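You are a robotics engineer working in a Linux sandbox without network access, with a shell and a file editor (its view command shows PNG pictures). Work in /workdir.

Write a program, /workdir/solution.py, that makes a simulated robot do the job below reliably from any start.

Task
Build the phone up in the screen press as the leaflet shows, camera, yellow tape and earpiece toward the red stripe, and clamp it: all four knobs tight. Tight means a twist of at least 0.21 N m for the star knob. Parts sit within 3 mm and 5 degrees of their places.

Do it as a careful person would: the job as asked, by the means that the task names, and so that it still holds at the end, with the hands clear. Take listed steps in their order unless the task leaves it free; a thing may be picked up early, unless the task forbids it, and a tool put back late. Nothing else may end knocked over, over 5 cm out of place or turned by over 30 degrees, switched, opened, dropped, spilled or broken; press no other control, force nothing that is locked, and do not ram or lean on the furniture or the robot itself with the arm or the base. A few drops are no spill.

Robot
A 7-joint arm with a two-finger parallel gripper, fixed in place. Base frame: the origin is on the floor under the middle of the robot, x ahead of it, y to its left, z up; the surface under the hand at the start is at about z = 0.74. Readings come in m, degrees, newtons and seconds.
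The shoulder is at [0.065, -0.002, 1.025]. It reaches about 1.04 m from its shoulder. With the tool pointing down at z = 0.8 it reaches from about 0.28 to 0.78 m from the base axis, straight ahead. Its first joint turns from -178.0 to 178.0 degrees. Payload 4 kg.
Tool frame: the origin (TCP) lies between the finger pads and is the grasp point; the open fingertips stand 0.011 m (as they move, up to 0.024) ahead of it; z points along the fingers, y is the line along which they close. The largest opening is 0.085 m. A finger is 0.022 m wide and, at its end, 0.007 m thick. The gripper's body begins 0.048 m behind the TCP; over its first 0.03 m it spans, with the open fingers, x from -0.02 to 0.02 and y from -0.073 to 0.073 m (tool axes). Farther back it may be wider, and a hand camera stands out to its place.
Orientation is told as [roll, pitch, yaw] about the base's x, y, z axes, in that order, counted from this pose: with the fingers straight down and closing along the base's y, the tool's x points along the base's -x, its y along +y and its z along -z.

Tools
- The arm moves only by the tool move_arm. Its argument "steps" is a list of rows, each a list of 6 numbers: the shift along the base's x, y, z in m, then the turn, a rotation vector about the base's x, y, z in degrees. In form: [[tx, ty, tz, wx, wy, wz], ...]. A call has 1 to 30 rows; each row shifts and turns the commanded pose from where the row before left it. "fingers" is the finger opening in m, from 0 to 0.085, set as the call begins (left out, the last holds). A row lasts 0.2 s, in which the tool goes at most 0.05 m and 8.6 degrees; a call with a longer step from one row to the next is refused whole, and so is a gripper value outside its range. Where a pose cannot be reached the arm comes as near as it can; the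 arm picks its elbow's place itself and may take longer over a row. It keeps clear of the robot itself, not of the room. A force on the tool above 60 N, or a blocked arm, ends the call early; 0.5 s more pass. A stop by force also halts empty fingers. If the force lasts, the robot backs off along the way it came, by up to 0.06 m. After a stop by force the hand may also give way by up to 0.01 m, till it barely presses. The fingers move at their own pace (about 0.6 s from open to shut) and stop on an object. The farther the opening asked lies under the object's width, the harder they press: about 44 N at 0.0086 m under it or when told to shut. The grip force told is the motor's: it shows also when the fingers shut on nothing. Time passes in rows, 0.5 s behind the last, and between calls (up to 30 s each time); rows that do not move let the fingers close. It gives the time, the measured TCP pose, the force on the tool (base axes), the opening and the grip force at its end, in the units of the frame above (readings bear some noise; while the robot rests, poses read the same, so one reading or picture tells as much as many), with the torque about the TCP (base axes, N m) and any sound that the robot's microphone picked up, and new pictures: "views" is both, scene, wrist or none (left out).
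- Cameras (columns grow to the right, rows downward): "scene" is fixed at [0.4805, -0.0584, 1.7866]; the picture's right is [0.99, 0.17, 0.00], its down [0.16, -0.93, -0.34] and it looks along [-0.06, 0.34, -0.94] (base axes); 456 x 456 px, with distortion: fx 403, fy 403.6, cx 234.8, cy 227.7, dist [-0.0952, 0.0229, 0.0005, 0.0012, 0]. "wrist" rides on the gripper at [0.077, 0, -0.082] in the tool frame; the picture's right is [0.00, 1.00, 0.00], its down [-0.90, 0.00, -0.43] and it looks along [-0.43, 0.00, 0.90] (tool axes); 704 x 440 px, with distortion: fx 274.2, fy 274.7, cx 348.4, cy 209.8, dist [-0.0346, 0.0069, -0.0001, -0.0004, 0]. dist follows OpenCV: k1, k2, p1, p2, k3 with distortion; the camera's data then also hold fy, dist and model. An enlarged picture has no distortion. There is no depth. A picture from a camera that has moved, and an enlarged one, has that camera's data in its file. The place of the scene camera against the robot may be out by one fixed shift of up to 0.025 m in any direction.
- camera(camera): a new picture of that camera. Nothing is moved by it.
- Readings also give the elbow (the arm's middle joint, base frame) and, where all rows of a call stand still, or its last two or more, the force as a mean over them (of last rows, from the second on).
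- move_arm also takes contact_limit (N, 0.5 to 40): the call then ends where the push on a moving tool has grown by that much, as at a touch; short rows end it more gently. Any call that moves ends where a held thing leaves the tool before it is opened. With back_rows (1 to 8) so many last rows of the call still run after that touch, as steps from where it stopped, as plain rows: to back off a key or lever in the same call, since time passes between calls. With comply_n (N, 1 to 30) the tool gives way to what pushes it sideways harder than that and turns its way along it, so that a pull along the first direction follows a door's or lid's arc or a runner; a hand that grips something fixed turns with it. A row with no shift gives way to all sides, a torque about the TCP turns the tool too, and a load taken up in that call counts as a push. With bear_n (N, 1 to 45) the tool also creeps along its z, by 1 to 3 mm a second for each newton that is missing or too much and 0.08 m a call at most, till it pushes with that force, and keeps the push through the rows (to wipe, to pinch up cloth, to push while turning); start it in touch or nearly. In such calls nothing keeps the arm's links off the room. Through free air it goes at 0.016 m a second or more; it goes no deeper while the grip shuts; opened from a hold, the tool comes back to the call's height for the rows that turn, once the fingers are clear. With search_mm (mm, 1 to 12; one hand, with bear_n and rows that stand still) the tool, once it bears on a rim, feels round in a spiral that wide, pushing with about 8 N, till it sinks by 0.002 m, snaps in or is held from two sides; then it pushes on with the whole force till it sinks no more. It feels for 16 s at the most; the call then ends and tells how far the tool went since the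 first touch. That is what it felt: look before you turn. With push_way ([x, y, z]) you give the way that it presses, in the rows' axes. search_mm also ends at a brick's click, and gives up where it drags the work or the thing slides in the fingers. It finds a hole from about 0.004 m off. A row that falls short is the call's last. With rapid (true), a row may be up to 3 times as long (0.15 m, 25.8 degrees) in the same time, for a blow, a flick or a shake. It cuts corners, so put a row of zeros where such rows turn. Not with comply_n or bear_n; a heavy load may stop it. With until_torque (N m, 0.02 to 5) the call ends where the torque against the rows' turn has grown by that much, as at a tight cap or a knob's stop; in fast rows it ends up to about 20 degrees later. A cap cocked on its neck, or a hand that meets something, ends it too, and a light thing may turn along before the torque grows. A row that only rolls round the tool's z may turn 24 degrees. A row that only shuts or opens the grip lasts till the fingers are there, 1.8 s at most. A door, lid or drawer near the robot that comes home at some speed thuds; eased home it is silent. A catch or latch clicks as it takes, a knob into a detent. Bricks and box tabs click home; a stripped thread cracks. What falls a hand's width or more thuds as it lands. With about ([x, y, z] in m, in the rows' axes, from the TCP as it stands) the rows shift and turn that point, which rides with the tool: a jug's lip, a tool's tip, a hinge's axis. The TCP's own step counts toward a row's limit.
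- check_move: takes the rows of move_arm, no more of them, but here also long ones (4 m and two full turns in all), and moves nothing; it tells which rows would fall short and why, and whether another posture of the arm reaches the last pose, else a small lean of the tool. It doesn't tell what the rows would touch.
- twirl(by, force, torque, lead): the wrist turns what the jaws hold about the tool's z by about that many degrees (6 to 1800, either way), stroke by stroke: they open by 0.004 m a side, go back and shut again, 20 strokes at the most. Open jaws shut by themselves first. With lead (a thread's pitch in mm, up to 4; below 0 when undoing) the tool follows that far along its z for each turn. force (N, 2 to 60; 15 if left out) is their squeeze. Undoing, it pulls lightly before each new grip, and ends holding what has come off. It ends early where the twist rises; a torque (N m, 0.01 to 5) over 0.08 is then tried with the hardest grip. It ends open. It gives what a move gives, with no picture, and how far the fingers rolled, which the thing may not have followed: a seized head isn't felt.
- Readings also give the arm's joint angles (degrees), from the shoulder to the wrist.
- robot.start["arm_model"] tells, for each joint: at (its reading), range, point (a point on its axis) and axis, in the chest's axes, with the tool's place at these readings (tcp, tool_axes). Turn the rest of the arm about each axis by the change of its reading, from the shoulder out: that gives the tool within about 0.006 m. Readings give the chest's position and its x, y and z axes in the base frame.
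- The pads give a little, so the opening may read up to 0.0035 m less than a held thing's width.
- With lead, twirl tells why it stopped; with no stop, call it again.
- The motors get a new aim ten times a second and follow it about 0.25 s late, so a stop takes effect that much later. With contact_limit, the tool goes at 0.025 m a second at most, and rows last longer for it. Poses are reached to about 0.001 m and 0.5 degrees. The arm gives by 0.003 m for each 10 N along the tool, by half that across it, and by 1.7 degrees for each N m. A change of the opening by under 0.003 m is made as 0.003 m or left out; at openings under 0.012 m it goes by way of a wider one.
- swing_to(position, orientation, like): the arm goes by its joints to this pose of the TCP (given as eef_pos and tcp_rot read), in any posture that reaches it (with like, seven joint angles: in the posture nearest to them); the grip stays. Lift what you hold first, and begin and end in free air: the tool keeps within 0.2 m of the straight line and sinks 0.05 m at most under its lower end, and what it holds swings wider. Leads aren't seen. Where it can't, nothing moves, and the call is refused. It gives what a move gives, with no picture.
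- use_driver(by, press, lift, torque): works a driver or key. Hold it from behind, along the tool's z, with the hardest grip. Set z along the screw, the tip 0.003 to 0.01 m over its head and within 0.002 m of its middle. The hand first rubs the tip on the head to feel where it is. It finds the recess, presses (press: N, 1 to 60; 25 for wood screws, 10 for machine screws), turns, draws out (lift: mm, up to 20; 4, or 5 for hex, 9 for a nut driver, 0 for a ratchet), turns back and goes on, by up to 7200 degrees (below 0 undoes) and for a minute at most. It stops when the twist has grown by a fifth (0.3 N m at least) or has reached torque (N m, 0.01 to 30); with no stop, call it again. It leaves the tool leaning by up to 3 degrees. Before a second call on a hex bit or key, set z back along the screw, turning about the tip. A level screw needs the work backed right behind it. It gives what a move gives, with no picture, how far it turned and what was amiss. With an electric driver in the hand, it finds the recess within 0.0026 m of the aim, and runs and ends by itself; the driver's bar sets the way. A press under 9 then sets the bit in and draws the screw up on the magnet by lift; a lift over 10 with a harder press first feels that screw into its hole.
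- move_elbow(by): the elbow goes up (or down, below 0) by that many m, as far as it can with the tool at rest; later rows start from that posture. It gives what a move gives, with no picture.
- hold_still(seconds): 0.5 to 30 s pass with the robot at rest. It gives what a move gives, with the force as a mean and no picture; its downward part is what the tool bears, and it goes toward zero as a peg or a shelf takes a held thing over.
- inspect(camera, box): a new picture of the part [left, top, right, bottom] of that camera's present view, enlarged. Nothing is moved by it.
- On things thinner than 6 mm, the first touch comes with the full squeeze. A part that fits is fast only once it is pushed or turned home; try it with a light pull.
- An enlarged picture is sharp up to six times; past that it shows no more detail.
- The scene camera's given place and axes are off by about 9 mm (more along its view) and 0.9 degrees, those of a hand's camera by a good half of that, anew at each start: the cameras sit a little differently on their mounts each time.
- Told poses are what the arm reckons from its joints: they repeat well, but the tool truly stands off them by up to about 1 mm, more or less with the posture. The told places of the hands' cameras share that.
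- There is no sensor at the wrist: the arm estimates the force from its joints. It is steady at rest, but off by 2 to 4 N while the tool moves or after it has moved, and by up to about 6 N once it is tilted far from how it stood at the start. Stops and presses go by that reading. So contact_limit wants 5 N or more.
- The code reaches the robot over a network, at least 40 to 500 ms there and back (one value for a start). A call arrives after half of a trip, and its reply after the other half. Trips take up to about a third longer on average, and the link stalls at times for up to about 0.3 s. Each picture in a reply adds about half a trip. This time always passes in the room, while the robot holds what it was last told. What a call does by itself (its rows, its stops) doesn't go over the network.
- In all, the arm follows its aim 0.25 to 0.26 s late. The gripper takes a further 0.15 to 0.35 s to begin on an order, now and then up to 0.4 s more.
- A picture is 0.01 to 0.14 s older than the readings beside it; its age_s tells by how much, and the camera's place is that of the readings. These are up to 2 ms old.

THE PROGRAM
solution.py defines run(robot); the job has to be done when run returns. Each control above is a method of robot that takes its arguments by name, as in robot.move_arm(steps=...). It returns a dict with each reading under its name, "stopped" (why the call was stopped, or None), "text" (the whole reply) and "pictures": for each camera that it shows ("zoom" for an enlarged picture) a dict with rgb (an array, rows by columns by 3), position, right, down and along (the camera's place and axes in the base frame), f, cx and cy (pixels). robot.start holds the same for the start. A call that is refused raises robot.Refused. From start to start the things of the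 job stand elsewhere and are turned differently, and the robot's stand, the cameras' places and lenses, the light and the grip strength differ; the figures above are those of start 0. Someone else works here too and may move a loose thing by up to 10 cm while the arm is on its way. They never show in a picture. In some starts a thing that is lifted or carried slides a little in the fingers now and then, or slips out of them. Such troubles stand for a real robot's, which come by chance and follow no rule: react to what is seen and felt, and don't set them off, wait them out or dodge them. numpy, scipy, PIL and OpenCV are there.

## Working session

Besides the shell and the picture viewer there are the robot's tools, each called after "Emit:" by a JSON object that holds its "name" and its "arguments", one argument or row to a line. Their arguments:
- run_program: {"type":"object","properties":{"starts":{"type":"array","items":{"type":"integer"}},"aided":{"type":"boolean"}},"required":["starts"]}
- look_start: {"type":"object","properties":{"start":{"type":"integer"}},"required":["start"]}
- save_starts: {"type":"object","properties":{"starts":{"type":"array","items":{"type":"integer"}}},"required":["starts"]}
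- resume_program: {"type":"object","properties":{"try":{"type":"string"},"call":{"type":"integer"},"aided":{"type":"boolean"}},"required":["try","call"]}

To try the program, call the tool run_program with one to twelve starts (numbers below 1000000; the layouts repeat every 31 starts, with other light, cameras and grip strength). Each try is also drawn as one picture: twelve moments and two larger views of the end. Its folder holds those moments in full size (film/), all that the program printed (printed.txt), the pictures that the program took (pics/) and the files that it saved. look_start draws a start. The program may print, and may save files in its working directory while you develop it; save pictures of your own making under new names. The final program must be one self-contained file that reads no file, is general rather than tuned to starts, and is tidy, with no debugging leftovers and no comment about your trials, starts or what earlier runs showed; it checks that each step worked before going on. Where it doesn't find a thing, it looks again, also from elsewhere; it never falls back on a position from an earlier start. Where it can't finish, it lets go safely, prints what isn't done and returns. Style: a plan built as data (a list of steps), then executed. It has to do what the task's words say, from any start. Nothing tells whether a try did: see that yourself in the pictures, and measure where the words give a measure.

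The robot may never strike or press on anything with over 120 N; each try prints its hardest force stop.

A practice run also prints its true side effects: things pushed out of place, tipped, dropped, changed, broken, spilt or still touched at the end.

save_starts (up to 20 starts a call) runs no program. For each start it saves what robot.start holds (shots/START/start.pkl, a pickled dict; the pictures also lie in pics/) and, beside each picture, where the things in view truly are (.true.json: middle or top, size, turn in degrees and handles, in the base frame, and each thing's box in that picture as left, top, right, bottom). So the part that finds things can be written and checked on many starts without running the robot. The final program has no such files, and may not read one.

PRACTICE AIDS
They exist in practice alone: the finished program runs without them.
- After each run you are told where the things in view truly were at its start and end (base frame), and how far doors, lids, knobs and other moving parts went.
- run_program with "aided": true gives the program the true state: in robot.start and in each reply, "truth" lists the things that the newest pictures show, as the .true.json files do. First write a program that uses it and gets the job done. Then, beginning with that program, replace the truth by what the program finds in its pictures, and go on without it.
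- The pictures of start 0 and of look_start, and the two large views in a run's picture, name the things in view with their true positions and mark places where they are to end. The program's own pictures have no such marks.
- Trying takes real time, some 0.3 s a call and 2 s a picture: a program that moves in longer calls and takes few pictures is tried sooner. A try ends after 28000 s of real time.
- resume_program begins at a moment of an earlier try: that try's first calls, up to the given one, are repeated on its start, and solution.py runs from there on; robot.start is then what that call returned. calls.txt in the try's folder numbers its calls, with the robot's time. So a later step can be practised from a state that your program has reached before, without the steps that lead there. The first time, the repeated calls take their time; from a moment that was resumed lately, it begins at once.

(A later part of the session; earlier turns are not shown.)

```bash
cd /workdir; cat src/30_models.py; sed -n 110,330p src/20_vision.py
```

```text
# ---------------------------------------------------------------- the things, in mm

CORNERS = ((-1, -1), (1, -1), (1, 1), (-1, 1))
HOLES = [(65.5 * a, 32.5 * b) for a, b in CORNERS]
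STUDS = [(32.0 * a, 47.0 * b) for a, b in CORNERS]
STUD_TOP, PRESS_HEIGHT, WOOD_HEIGHT, REST_HEIGHT = 47.5, 18.0, 8.0, 16.0

# The press has its origin in the middle of its top, and x toward the red stripe.
PRESS = Shape(
    [block(-95, 95, -66, 66, -PRESS_HEIGHT, 0)]
    + [block(x - 11, x + 11, -12, 12, -PRESS_HEIGHT, -9) for x in (-106, 106)]
    + [cylinder(x, y, 4, 0, STUD_TOP - 1, n=12) for x, y in STUDS],
    [Mark(rect(x - 3.2, x + 3.2, y - 3.2, y + 3.2, 0), 'dark') for x, y in HOLES]
    + [Mark(rect(79, 91, -62, 62, 0.1), 'red'), Mark(rect(-95, 95, -66, 66, 0), 'any')]
    + [Mark(circle(x, y, 3.1, STUD_TOP, 16), 'any') for x, y in STUDS],
    pitch=2 * MM,
    pattern=[('red', 82, 88, -56, 56), ('plain', -88, 72, -58, 58), ('plain', 99, 110, -6, 6),
             ('ground', -88, 88, 74, 80), ('ground', -88, 88, -80, -74), ('ground', 101, 106, 20, 60)])

# The tray, the rack and the leaflet have their origin on the table.
_RIM = [('table', -130, 130, 144, 148), ('table', -130, 130, -148, -144), ('table', 144, 148, -130, 130),
        ('table', -148, -144, -130, 130), ('wood', -130, 130, 134, 136), ('wood', -130, 130, -136, -134),
        ('wood', 134, 136, -130, 130), ('wood', -136, -134, -130, 130)]
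TRAY = Shape([block(-140, 140, -140, 140, 0, WOOD_HEIGHT, 'red')]
             + [block(x - 5, x + 5, y - 23, y + 23, 0, REST_HEIGHT) for x in (18, 106) for y in (-89, 2, 93)]
             + [block(-96, -72, y - 4, y + 4, 0, REST_HEIGHT) for y in (-70, -46, 40, 64)], pitch=5 * MM,
             pattern=[('wood', -30, -20, -5, 5), ('red', 10, 114, 72, 112), ('black', 25, 99, -16, 20)] + _RIM)
RACK = Shape([block(-140, 140, -140, 140, 0, WOOD_HEIGHT, 'red'), block(-126.5, 126.5, -128, -89.5, 0, 20.5)]
             + [block(-125, -39, y - 7, y + 7, 0, REST_HEIGHT) for y in (20, 80)], pitch=5 * MM,
             pattern=[('wood', -5, 5, -5, 5), ('plain', -114, -106, 10, 90), ('plain', -58, -50, 10, 90)] + _RIM)
LEAFLET_LEAN = pose(turn(X, 50))
LEAFLET = Shape([Solid(apply(LEAFLET_LEAN, rect(-212, 212, 0, 340, 1)), rect(-212, 212, 0, 220, 0))],
                [Mark(apply(LEAFLET_LEAN, rect(-210, 210, 0, 335, 1.5)), 'grey', (0, 1, 3))], pitch=6 * MM,
                pattern=[('white', -10, 10, 5, 10), ('white', -200, -100, 5, 10), ('white', 100, 200, 5, 10),
                         ('ground', -200, -100, -12, -6), ('ground', 100, 200, -12, -6),
                         ('ground', -226, -218, 0, 8), ('ground', 218, 226, 0, 8)])


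def _stop_arm(x0, x1, y0, y1):
    return Solid(rect(x0, x1, y0, y1, 0), rect(x0, x1, y0, y1, 12),
                 rect(x0 + 1.5, x1 - 1.5, y0 + 1.5, y1 - 1.5, 13.5), tint='blue')


# A corner stop has its origin at the root of its peg, and its arms along x and y.
STOP = Shape(
    [_stop_arm(-6, 15, -6, 3), _stop_arm(-6, 3, 1.5, 15),
     Solid(rect(-3, 3, -3, 3, 0), rect(-3, 3, -3, 3, -8.3), rect(-1.8, 1.8, -1.8, 1.8, -9.5), tint='blue')],
    pitch=0.8 * MM)

# The other parts have their origin in the middle of their underside.
HOUSING = Shape(
    [block(-60, 60, -27, 27, 0, 2), block(-59, 59, 25.8, 29, 0, 8), block(-59, 59, -29, -25.8, 0, 8),
     block(58.8, 62, -26, 26, 0, 8), block(-62, -58.8, -26, 26, 0, 8),
     block(16.2, 20.4, -26, 26, 0, 6.5), block(-59, -42, -26, 26, 0, 6.9)],
    [Mark(rounded(62, 29, 4, 8), 'any'), Mark(rect(-58.8, 58.8, -25.8, 25.8, 8), 'any'),
     Mark(rect(-30.05, -21.85, -20, 20, 2.2), 'light'), Mark(rect(-4.05, 4.15, -20, 20, 2.2), 'light'),
     Mark(rect(-57.8, -43.7, -23.1, 23.1, 7.1), 'blue')], pitch=2 * MM,
    pattern=[('blue', -55, -47, -19, 19), ('plain', -38, 55, -20, 20), ('white', -27, -25, -15, 15),
             ('white', -1, 1, -15, 15)])

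BOARD = Shape(
    [block(-18.5, 18.5, -25.1, 25.1, 0.2, 1.3, 'blue'), block(-16.5, 6.6, -22.1, 22.1, 1.3, 4.1),
     block(8, 16.8, 11.5, 20.3, 1.3, 4.4), block(9.3, 15.7, -20.2, -3.9, 1.3, 2.6)],
    [Mark(rect(-16.5, 6.6, -22.1, 22.1, 4.1), '-blue'), Mark(rect(8, 16.8, 11.5, 20.3, 4.4), 'any'),
     Mark(rect(9.3, 15.7, -20.2, -3.9, 2.6), 'warm')], pitch=1.2 * MM,
    pattern=[('plain', -13, 3, -18, 18), ('blue', 10, 16, 0, 8), ('ground', 23, 26, -22, 22),
             ('ground', -26, -23, -22, 22), ('ground', -15, 15, 30, 33), ('ground', -15, 15, -33, -30)])

BATTERY = Shape(
    [Solid(rect(-28.2, 28.2, -25, 25, 0.2), rect(-28.2, 28.2, -25, 25, 4.2),
           rect(-27.8, 27.8, -24.6, 24.6, 4.55), tint='any')],
    [Mark(rect(-26.3, 19.1, -23.1, 23.1, 4.6), 'any', (0, 2, 3)),
     Mark(rect(19.1, 27.9, -24.5, 24.5, 4.6), 'yellow')],
    pattern=[('yellow', 22, 25, -20, 20), ('white', -23, 15, -20, 20), ('plain', -23, -20, -20, 20)])

SCREEN = Shape(
    [Solid(rounded(62, 29, 4, 0), rounded(62, 29, 4, 3.2), tint='any')],
    [Mark(rect(-44.3, 44.1, -24.1, 24.1, 3.3), 'dark'), Mark(rect(50.9, 53.1, -7.4, 7.4, 3.3), 'dark'),
     Mark(rect(-55.3, -49.9, -7.6, 7.6, 3.3), 'dark'), Mark(circle(52.4, 14.4, 1.7, 3.3, 16), 'dark')],
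    pitch=2 * MM,
    pattern=[('black', -40, 40, -20, 20), ('white', 48, 59, -25, -12), ('white', 48, 59, 18, 25),
             ('white', -59, -48, -25, -12), ('white', -59, -48, 12, 25)])

PAD = Shape([block(-62, 62, -29, 29, 0, 8.8, 'red')], pitch=2 * MM,
            pattern=[('red', -40, 40, -24, 24), ('red', 50, 58, -25, 25), ('red', -58, -50, -25, 25)])
SQUASHED_PAD = Shape([block(-62, 62, -27.5, 27.5, 0, 8.8, 'red')], pitch=2 * MM)

BAR = Shape(
    [block(-10, 10, -60, 60, 0, 10, 'any')],
    [Mark(ring[::way], 'any') for z, way in ((10, 1), (0, -1))
     for ring in (rect(-10, 10, -60, 60, z), rect(-60, 60, 0, 10, 10 * way)[:, [2, 0, 1]],
                  circle(0, -47, 4.8, z), circle(0, 47, 4.8, z))],
    pattern=[('plain', -6, 6, -38, 38), ('plain', -6, 6, 54, 56), ('plain', -6, 6, -56, -54),
             ('ground', 16, 19, -50, 50), ('ground', -19, -16, -50, 50),
             ('ground', -6, 6, 67, 70), ('ground', -6, 6, -70, -67)])

SPACER = Shape(
    [cylinder(0, 0, 9.5, 0, 10, 'yellow')],
    [Mark(circle(0, 0, 4.6, 10), 'any'), Mark(circle(0, 0, 4.6, 0)[::-1], 'any')], pitch=0.8 * MM)


def _star(degrees, z, inset=0.0):
    a = np.radians(degrees)
    radius = 13.3 + 1.55 * np.cos(6 * a) - inset
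    return np.c_[radius * np.cos(a), radius * np.sin(a), np.full(len(a), z)] * MM


def _star_piece(degrees):
    return Solid(_star(degrees, 8.2, 0.6), _star(degrees, 8.8), _star(degrees, 19.4), _star(degrees, 20, 0.6),
                 tint='dark')


_LOBE = np.array([-25, -12, -6, 0, 6, 12, 25])
KNOB = Shape(
    [_star_piece(np.r_[_LOBE, _LOBE + 180] + k) for k in (0, 60, 120)]
    + [_star_piece(np.r_[25:360:60, 35:360:60]), cylinder(0, 0, 8, 0, 8.2, 'yellow', 24)],
    [Mark(circle(0, 0, 8, 0)[::-1], 'any'), Mark(_star(np.arange(0, 360, 4), 20, 0.4), 'any')], pitch=0.9 * MM)


def placed(shape, T):
    return [(solid, T) for solid in shape.solids]


def along_ring(ring, pitch, sides=None):
    """Evenly spread points on a closed ring, and the ring's direction at each."""
    steps = np.roll(ring, -1, 0) - ring
    ends = np.cumsum(np.linalg.norm(steps, axis=1))
    count = max(16, int(ends[-1] / pitch))
    at = (np.arange(count) + 0.5) * ends[-1] / count
    side = np.searchsorted(ends, at)
    if sides is not None:
        at, side = at[np.isin(side, sides)], side[np.isin(side, sides)]
    way = unit(steps[side])
    return ring[side] + steps[side] - way * (ends[side] - at)[:, None], way


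def edges_in_view(shape, T, view, others=()):
    """Visible points on a shape's edges: (points, pixels, outward normals, channels)."""
    eye = apply(inv(T), view.eye)
    points, ways, tints = [], [], []
    for solid in shape.solids:
        if solid.tint:
            pixels = view.project(apply(T, solid.points)).astype(np.float32)
            ring = solid.points[cv2.convexHull(pixels, clockwise=True, returnPoints=False)[:, 0]]
            if len(ring) < 3:
                continue
            p, way = along_ring(ring, shape.pitch)
            outside = p + unit(np.cross(way, eye - p)) * 0.4 * MM
            free = np.ones(len(p), bool)
            for other in shape.solids:
                if other is not solid:
                    reach = 2.0 if other.tint == solid.tint else 1.0
                    free &= ~other.hides(eye, eye + (outside - eye) * reach, 0)
            points.append(p[free]), ways.append(way[free]), tints.append([solid.tint] * free.sum())
    for mark in shape.marks:
        normal = unit(np.cross(mark.ring, np.roll(mark.ring, -1, 0)).sum(0))
        if normal @ unit(eye - mark.ring.mean(0)) > 0.15:
            p, way = along_ring(mark.ring, shape.pitch, mark.sides)
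            free = ~np.any([solid.hides(eye, p) for solid in shape.solids], 0)
            points.append(p[free]), ways.append(way[free]), tints.append([mark.tint] * free.sum())
    if not points:
        return np.zeros((0, 3)), np.zeros((0, 2)), np.zeros((0, 2)), np.zeros(0, str)
    points, ways, tints = np.vstack(points), np.vstack(ways), np.array(sum(tints, []), str)
    world = apply(T, points)
    pixels = view.project(world)
    tangent = view.project(apply(T, points + ways * 0.1 * MM)) - pixels
    keep = view.shows(pixels, 4)
    for solid, where in list(others) + view.hand:
        back = inv(where)
        keep &= ~solid.hides(apply(back, view.eye), apply(back, world), 0.4 * MM)
    normals = unit(np.c_[-tangent[:, 1], tangent[:, 0]])
    return points[keep], pixels[keep], normals[keep], tints[keep]


def find_edges(view, pixels, normals, tints, reach):
    """For each point, the offset (pixels) to the edge along its normal and the edge's contrast."""
    step = max(0.5, reach / 14)
    blur = next((b for b in (0.7, 1.4, 2.8) if b >= step), 5.6)
    span = max(1, int(round(1.3 * blur / step)))
    half = int(np.ceil(reach / step)) + 1
    offsets = np.arange(-half - span, half + span + 1) * step
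    sideways = np.c_[normals[:, 1], -normals[:, 0]] * 1.5 * blur
    line = pixels[:, None] + normals[:, None] * offsets[:, None]
    drop = np.zeros((len(pixels), 2 * half + 1))
    for tint in set(tints):
        some = tints == tint
        image = view.channel(tint.lstrip('-'), blur)
        profile = sum(view.sample(image, line[some] + k * sideways[some, None]) for k in (-1, 0, 1)) / 3
        change = profile[:, :-2 * span] - profile[:, 2 * span:]
        sign = -1 if tint.startswith('-') else 1
        drop[some] = np.linalg.norm(change, axis=2) if tint == 'any' else sign * change
    offsets = offsets[span + 1:-span - 1]
    before, here, after = drop[:, :-2], drop[:, 1:-1], drop[:, 2:]
    peaks = np.where((here >= before) & (here > after), np.maximum(here, 0), 0)
    best = (np.sqrt(peaks) * np.exp(-0.5 * (offsets / reach) ** 2)).argmax(1)
    a, b, c = (v[np.arange(len(best)), best] for v in (before, here, after))
    fine = np.clip(0.5 * (a - c) / np.minimum(a - 2 * b + c, -1e-9), -0.5, 0.5)
    return offsets[best] + fine * step, peaks[np.arange(len(best)), best]


@dataclass
class Matches:
    """Edge points of a shape, each with the line in a picture that it was found on."""
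    view: View
    points: np.ndarray
    normals: np.ndarray
    lines: np.ndarray
    weights: np.ndarray
    scale: float

    def errors(self, T):
        pixels = self.view.project(apply(T, self.points))
        return ((pixels * self.normals).sum(1) - self.lines) / self.scale


def match(shape, T, view, reach, others=()):
    points, pixels, normals, tints = edges_in_view(shape, T, view, others)
    scale = view.scale(apply(T, shape.middle))
    offsets, contrast = np.zeros((2, len(points)))
    if len(points):
        offsets, contrast = find_edges(view, pixels, normals, tints, max(reach * scale, 2.0))
    weights = np.clip((contrast - 0.012) / 0.04, 0, 1)
    return Matches(view, points, normals, (pixels * normals).sum(1) + offsets, weights, scale)


@dataclass
class Fit:
    """A pose, and the share of the edges that bear it out: of all, and of those across the worst direction."""
    T: np.ndarray
    score: float
    worst: float = 0.0

    @property
    def trust(self):
        return min(self.score, 1.6 * self.worst)


def best_of(fits):
    return max(fits, key=lambda result: result.score)


def belief(T, shift, spin, axes=np.eye(3)):
    """A prior: pose T, within so many mm along and so many degrees about each of the axes."""
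    stiff = np.zeros((6, 6))
    stiff[:3, :3] = (axes / (np.array(shift) * MM)).T
    stiff[3:, 3:] = (axes / np.radians(spin)).T
    return T, stiff


def spinning(prior):
    """The same prior, but open to any turn about the pose's own z."""
    T, stiff = prior
    axis = np.r_[0, 0, 0, T[:3, 2]]
    return T, stiff - 0.99 * np.outer(stiff @ axis, axis)


def fit(shape, T, views, reaches=(4, 2, 1, 0.5), prior=None, others=(), slack=0.0):
    """Refine a pose until the shape's edges lie on those in the pictures.

    `reaches` tell how far (mm) edges are looked for, `slack` how far (mm) a camera may stand off.
    """
    centre, stiff = prior or belief(T, (30, 30, 30), (60, 60, 60))
    offsets = np.zeros((len(views), 3))
    known = np.diag(np.r_[np.zeros(6), np.full(offsets.size, (max(slack, 1e-3) * MM) ** -2.0)])
    known[:6, :6] = stiff.T @ stiff
    for reach in np.array(reaches) * MM:
        found = [match(shape, shifted(T, by), view, reach, others) for view, by in zip(views, offsets)]
        weights = np.concatenate([m.weights for m in found])
        source = np.concatenate([np.full(len(m.points), k) for k, m in enumerate(found)])
        pixel = np.array([1 / m.scale for m in found])[source]
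        if weights.sum() < 6:
            return Fit(T, 0.0)

        def errors(T):
            return np.concatenate([m.errors(shifted(T, by)) for m, by in zip(found, offsets)])

        for tolerance in (0.6, 0.35, 0.2, 0.2):
            e = errors(T)
            J = np.column_stack([(errors(nudged(T, d)) - e) / 1e-5 for d in np.eye(6) * 1e-5])
            J = np.hstack([J] + [J[:, :3] * (source == k)[:, None] for k in range(len(views))])
            width = np.maximum(reach * tolerance, 0.6 * pixel)
            w = weights / (1 + (e / width) ** 2) ** 2 / (0.25 * MM + pixel + 0.3 * reach) ** 2
            now = np.r_[difference(T, centre), offsets.ravel()]
            d = -np.linalg.solve(J.T @ (J * w[:, None]) + known, J.T @ (w * e) + known @ now)
            T, offsets = nudged(T, d[:6]), offsets + d[6:].reshape(-1, 3)
    good = (np.abs(errors(T)) < 0.12 * MM + 0.7 * pixel) & (weights > 0.15)
    across, spare = J[:, :3], 3 * np.eye(3)
    shares = np.linalg.solve(across.T @ across + spare, across[good].T @ across[good] + spare * good.mean())
    return Fit(T, good.mean(), np.linalg.eigvals(shares).real.min())


def slide(shape, T, views, spread, others=(), axes=(X, Y)):
    """Shift a pose by up to `spread` mm along two axes, to where its edges meet the most contrast."""
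    step = max(0.8, spread / 12) * MM
    ticks = np.arange(-spread * MM, spread * MM + step / 2, step)
    shifts = np.array(list(product(ticks, ticks))) @ np.array(axes)
    total, count = np.zeros(len(shifts)), 0
    for view in views:
        points, _, normals, tints = edges_in_view(shape, T, view, others)
        span = 0.6 * step * view.scale(apply(T, shape.middle))
        blur = next((b for b in (0.7, 1.4, 2.8) if b >= 0.6 * span), 5.6)
        for tint in set(tints):
            some = np.flatnonzero(tints == tint)[::2]
            line = view.project(apply(T, points[some]) + shifts[:, None])
            image = view.channel(tint.lstrip('-'), blur)
            change = view.sample(image, line - normals[some] * span) - view.sample(image, line + normals[some] * span)
            change = np.linalg.norm(change, axis=2) if tint == 'any' else -change if tint[0] == '-' else change
            total += np.sqrt(np.clip((change - 0.008) / 0.06, 0, 1)).sum(1)
            count += len(some)
    return Fit(shifted(T, shifts[total.argmax()]), total.max() / max(count, 1))


def locate(shape, T, views, spread, prior, others=(), yaws=(0,), axes=(X, Y)):
    """Fit a shape that lies within `spread` mm of a pose."""
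    first = best_of(slide(shape, T @ flat(0, 0, 0, yaw), views, spread, others, axes) for yaw in yaws)
    reaches = [reach for reach in (3, 1.5) if reach < spread / 3] + [1.2, 0.7, 0.4]
    return fit(shape, first.T, views, reaches, prior, others, 0.4 if len(views) > 1 else 0)


def hunt(shape, guesses, views, spread, others):
    """Fits of a flat shape that lies near one of many poses, at any tilt: first to one picture, then to all."""
    starts = []
    for result in sorted((slide(shape, T, views[:1], spread, others) for T in guesses), key=lambda f: -f.score):
        if len(starts) < 8 and all(np.greater(apart(result.T, T), (7 * MM, 5)).any() for T in starts):
            starts.append(result.T)
    for T in starts:
        T = fit(shape, T, views[:1], (4, 3, 2, 1), belief(T, (10, 10, 5), (12, 12, 8)), others).T
        ray = unit(views[0].eye - T[:3, 3])
        T = slide(shape, T, views[1:], 15, others, (ray, 0.1 * np.cross(ray, X))).T
        yield fit(shape, T, views, (4, 2.5, 1.5, 1, 0.5), belief(T, (5, 5, 5), (12, 12, 5)), others, 0.4)
```

```bash
cd /workdir; ls runs | tail -30; cat src/70_find.py
```

```text
066_start1065
066_start1066
066_start1067
067_start1068
067_start1069
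067_start1070
067_start1071
067_start1072
067_start1073
067_start1089
068_start20
068_start21
068_start22
068_start23
068_start24
068_start25
069_start25
070_start25
070_start56
070_start87
071_start25
071_start56
071_start87
072_start118
072_start149
072_start166
072_start173
072_start25
072_start56
072_start87
class Finder(Scout):
    """Finds a part and measures how it lies."""

    def close_up(self, thing, border=0.006):
        if thing.shape in SMALL_PARTS:
            return self.arm.zoom(thing.middle + rect(-22, 22, -22, 22, 0), 0)
        return self.arm.zoom(apply(thing.T, thing.shape.points), border)

    def find(self, shape):
        """A loose part of this shape, measured."""
        bench, sweeps = self.bench, [0.52, 0.64, 0.42]
        while True:
            things = [thing for thing in bench.loose if thing.shape is shape]
            if things:
                hand = self.arm.T[:3, 3]
                thing = min(things, key=lambda each: each.doubt + 0.3 * each.tries + gap(each.middle, hand) / 4)
                if self.examine(thing):
                    return thing
            elif sweeps:
                views = self.sweep(sweeps.pop(0))
                bench.find_parts(views)
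                if shape in SMALL_PARTS:
                    bench.find_strays(shape, views)
            else:
                raise Hopeless('the part is nowhere in sight')

    def examine(self, thing):
        """Measure a part, or else strike it off the list; tells whether it is there."""
        try:
            if self.examine_small(thing) if thing.shape in SMALL_PARTS else self.examine_flat(thing):
                return True
        except Blocked as trouble:
            print(f'looking for a part: {trouble}')
        if thing in self.bench.loose:
            self.bench.loose.remove(thing)
            self.bench.duds.append((thing.shape, thing.middle))
        return False

    def examine_small(self, thing):
        """Measure a small part and its close neighbours; tells whether it is there."""
        bench, views = self.bench, {thing: []}
        for count in range(1, 5):
            self.look_at(thing.middle, (0.17, 0.21), views[thing])
            if count == 1:
                bench.refresh([self.arm.picture()], thing.middle)
                if thing not in bench.loose:
                    return False
                views.update({other: [] for other in bench.loose
                              if other.rough and gap(other.middle, thing.middle) < 0.05})
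            for each in views:
                views[each].append(self.close_up(each))
            if count > 1 and self.identify(thing, views[thing], 0.06 if count < 4 else 0):
                for other in list(views)[1:]:
                    self.identify(other, views[other], 0.03)
                return True
        return False

    def identify(self, thing, views, lead):
        """Set a small part's pose from its pictures, if they leave no doubt of it."""
        bench, shape = self.bench, thing.shape
        result, ahead = recognise(shape, views, thing.middle, bench.ground, bench.bodies(thing))
        if result.score < 0.6 or ahead < lead:
            return False
        T, rest = result.T, rest_of(shape, result.T)[0]
        if apart(T, rest)[1] < 5:
            foot = lowest(shape, rest)
            rest = shifted(rest, Z * np.clip(bench.ground(foot) - foot[2], -1.5 * MM, 1.5 * MM))
            prior = belief(rest, (2, 2, 0.03), (0.05, 0.05, 5))
            T = fit(shape, rest, views, (1, 0.5), prior, bench.bodies(thing), 0.5).T
        thing.T, thing.measured = canonical(shape, T), True
        return True

    def examine_flat(self, thing):
        """Look for a flat part where its colours show, where it was last and around there; tells if it is seen."""
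        bench, last = self.bench, thing.T
        self.look_at(thing.middle, (0.22, 0.26))
        found = bench.find_flat(thing.shape, *bench.chart([self.arm.picture()], thing.middle, 0.19), thing)
        places = [(last, 0.04)] + [(shifted(last, bench.press[:3, :3] @ way), 0.04) for way in circle(0, 0, 52, 0, 6)]
        if found:
            places.insert(thing.measured, (found.T, 0.02))
        for number, (place, border) in enumerate(places):
            thing.T, views = place, []
            for count in range(1, 5 if number < 2 else 4):
                if number or count > 1:
                    self.look_at(thing.middle, (0.19, 0.23), views)
                views.append(self.close_up(thing, border))
                T = self.place_flat(thing, views, 0.7 if count < 3 else 0.55) if count > 1 else None
                if T is not None:
                    thing.T, thing.measured = self.laid(thing.shape, T, views, bench.bodies(thing)), True
                    return True
        thing.T = last
        return False

    def place_flat(self, thing, views, needed):
        """A flat part's pose in its pictures, or None. It lies level as a rule, but may have fallen askew."""
        bench, shape, others, firm = self.bench, thing.shape, self.bench.bodies(thing), self.bench.firm(thing)
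        twins = [other.middle for other in bench.built + bench.loose if other.shape is shape and other is not thing]

        def guess(height, yaw):
            return flat(*thing.middle[:2], bench.level + height * MM, yaw_of(thing.T) + yaw)

        def worth(result):
            taken = any(np.linalg.norm(apply(result.T, shape.middle) - twin) < 8 * MM for twin in twins)
            return 0 if taken or clearance(apply(result.T, part_skin(shape)), firm) < -4.5 * MM else result.trust

        starts = [guess(height, yaw) for height in (REST_HEIGHT, WOOD_HEIGHT, 0) for yaw in (0, 180)]
        fits = [locate(shape, T, views, 8, belief(T, (6, 6, 3), (3, 3, 6)), others, (-3, 0, 3))
                for T in starts + [thing.T] * thing.measured]
        levels = [(bench.ground(thing.middle + way) - bench.level) / MM for way in circle(0, 0, 40, 0, 8)]
        for lie in lies(shape):
            if max(map(worth, fits)) < 0.72:
                askew = product(np.arange(min(levels), max(levels) + 25, 8), range(-24, 25, 3))
                fits += hunt(shape, [guess(height, yaw) @ lie for height, yaw in askew], views, 30, others)
        best = max(fits, key=worth)
        return best.T if worth(best) > needed else None

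    def laid(self, shape, T, views, others):
        """A flat part's pose, made level and set on its support where it is close to that."""
        level = min((self.bench.level + height * MM for height in (REST_HEIGHT, WOOD_HEIGHT, 0)),
                    key=lambda z: abs(z - T[2, 3]))
        if angle(T[:3, 2], Z) > 2 or abs(level - T[2, 3]) > 1.5 * MM:
            return T
        T = flat(*T[:2, 3], level, heading(T[:3, 0]))
        return fit(shape, T, views, (1, 0.5), belief(T, (2, 2, 0.03), (0.02, 0.02, 3)), others, 0.5).T
```

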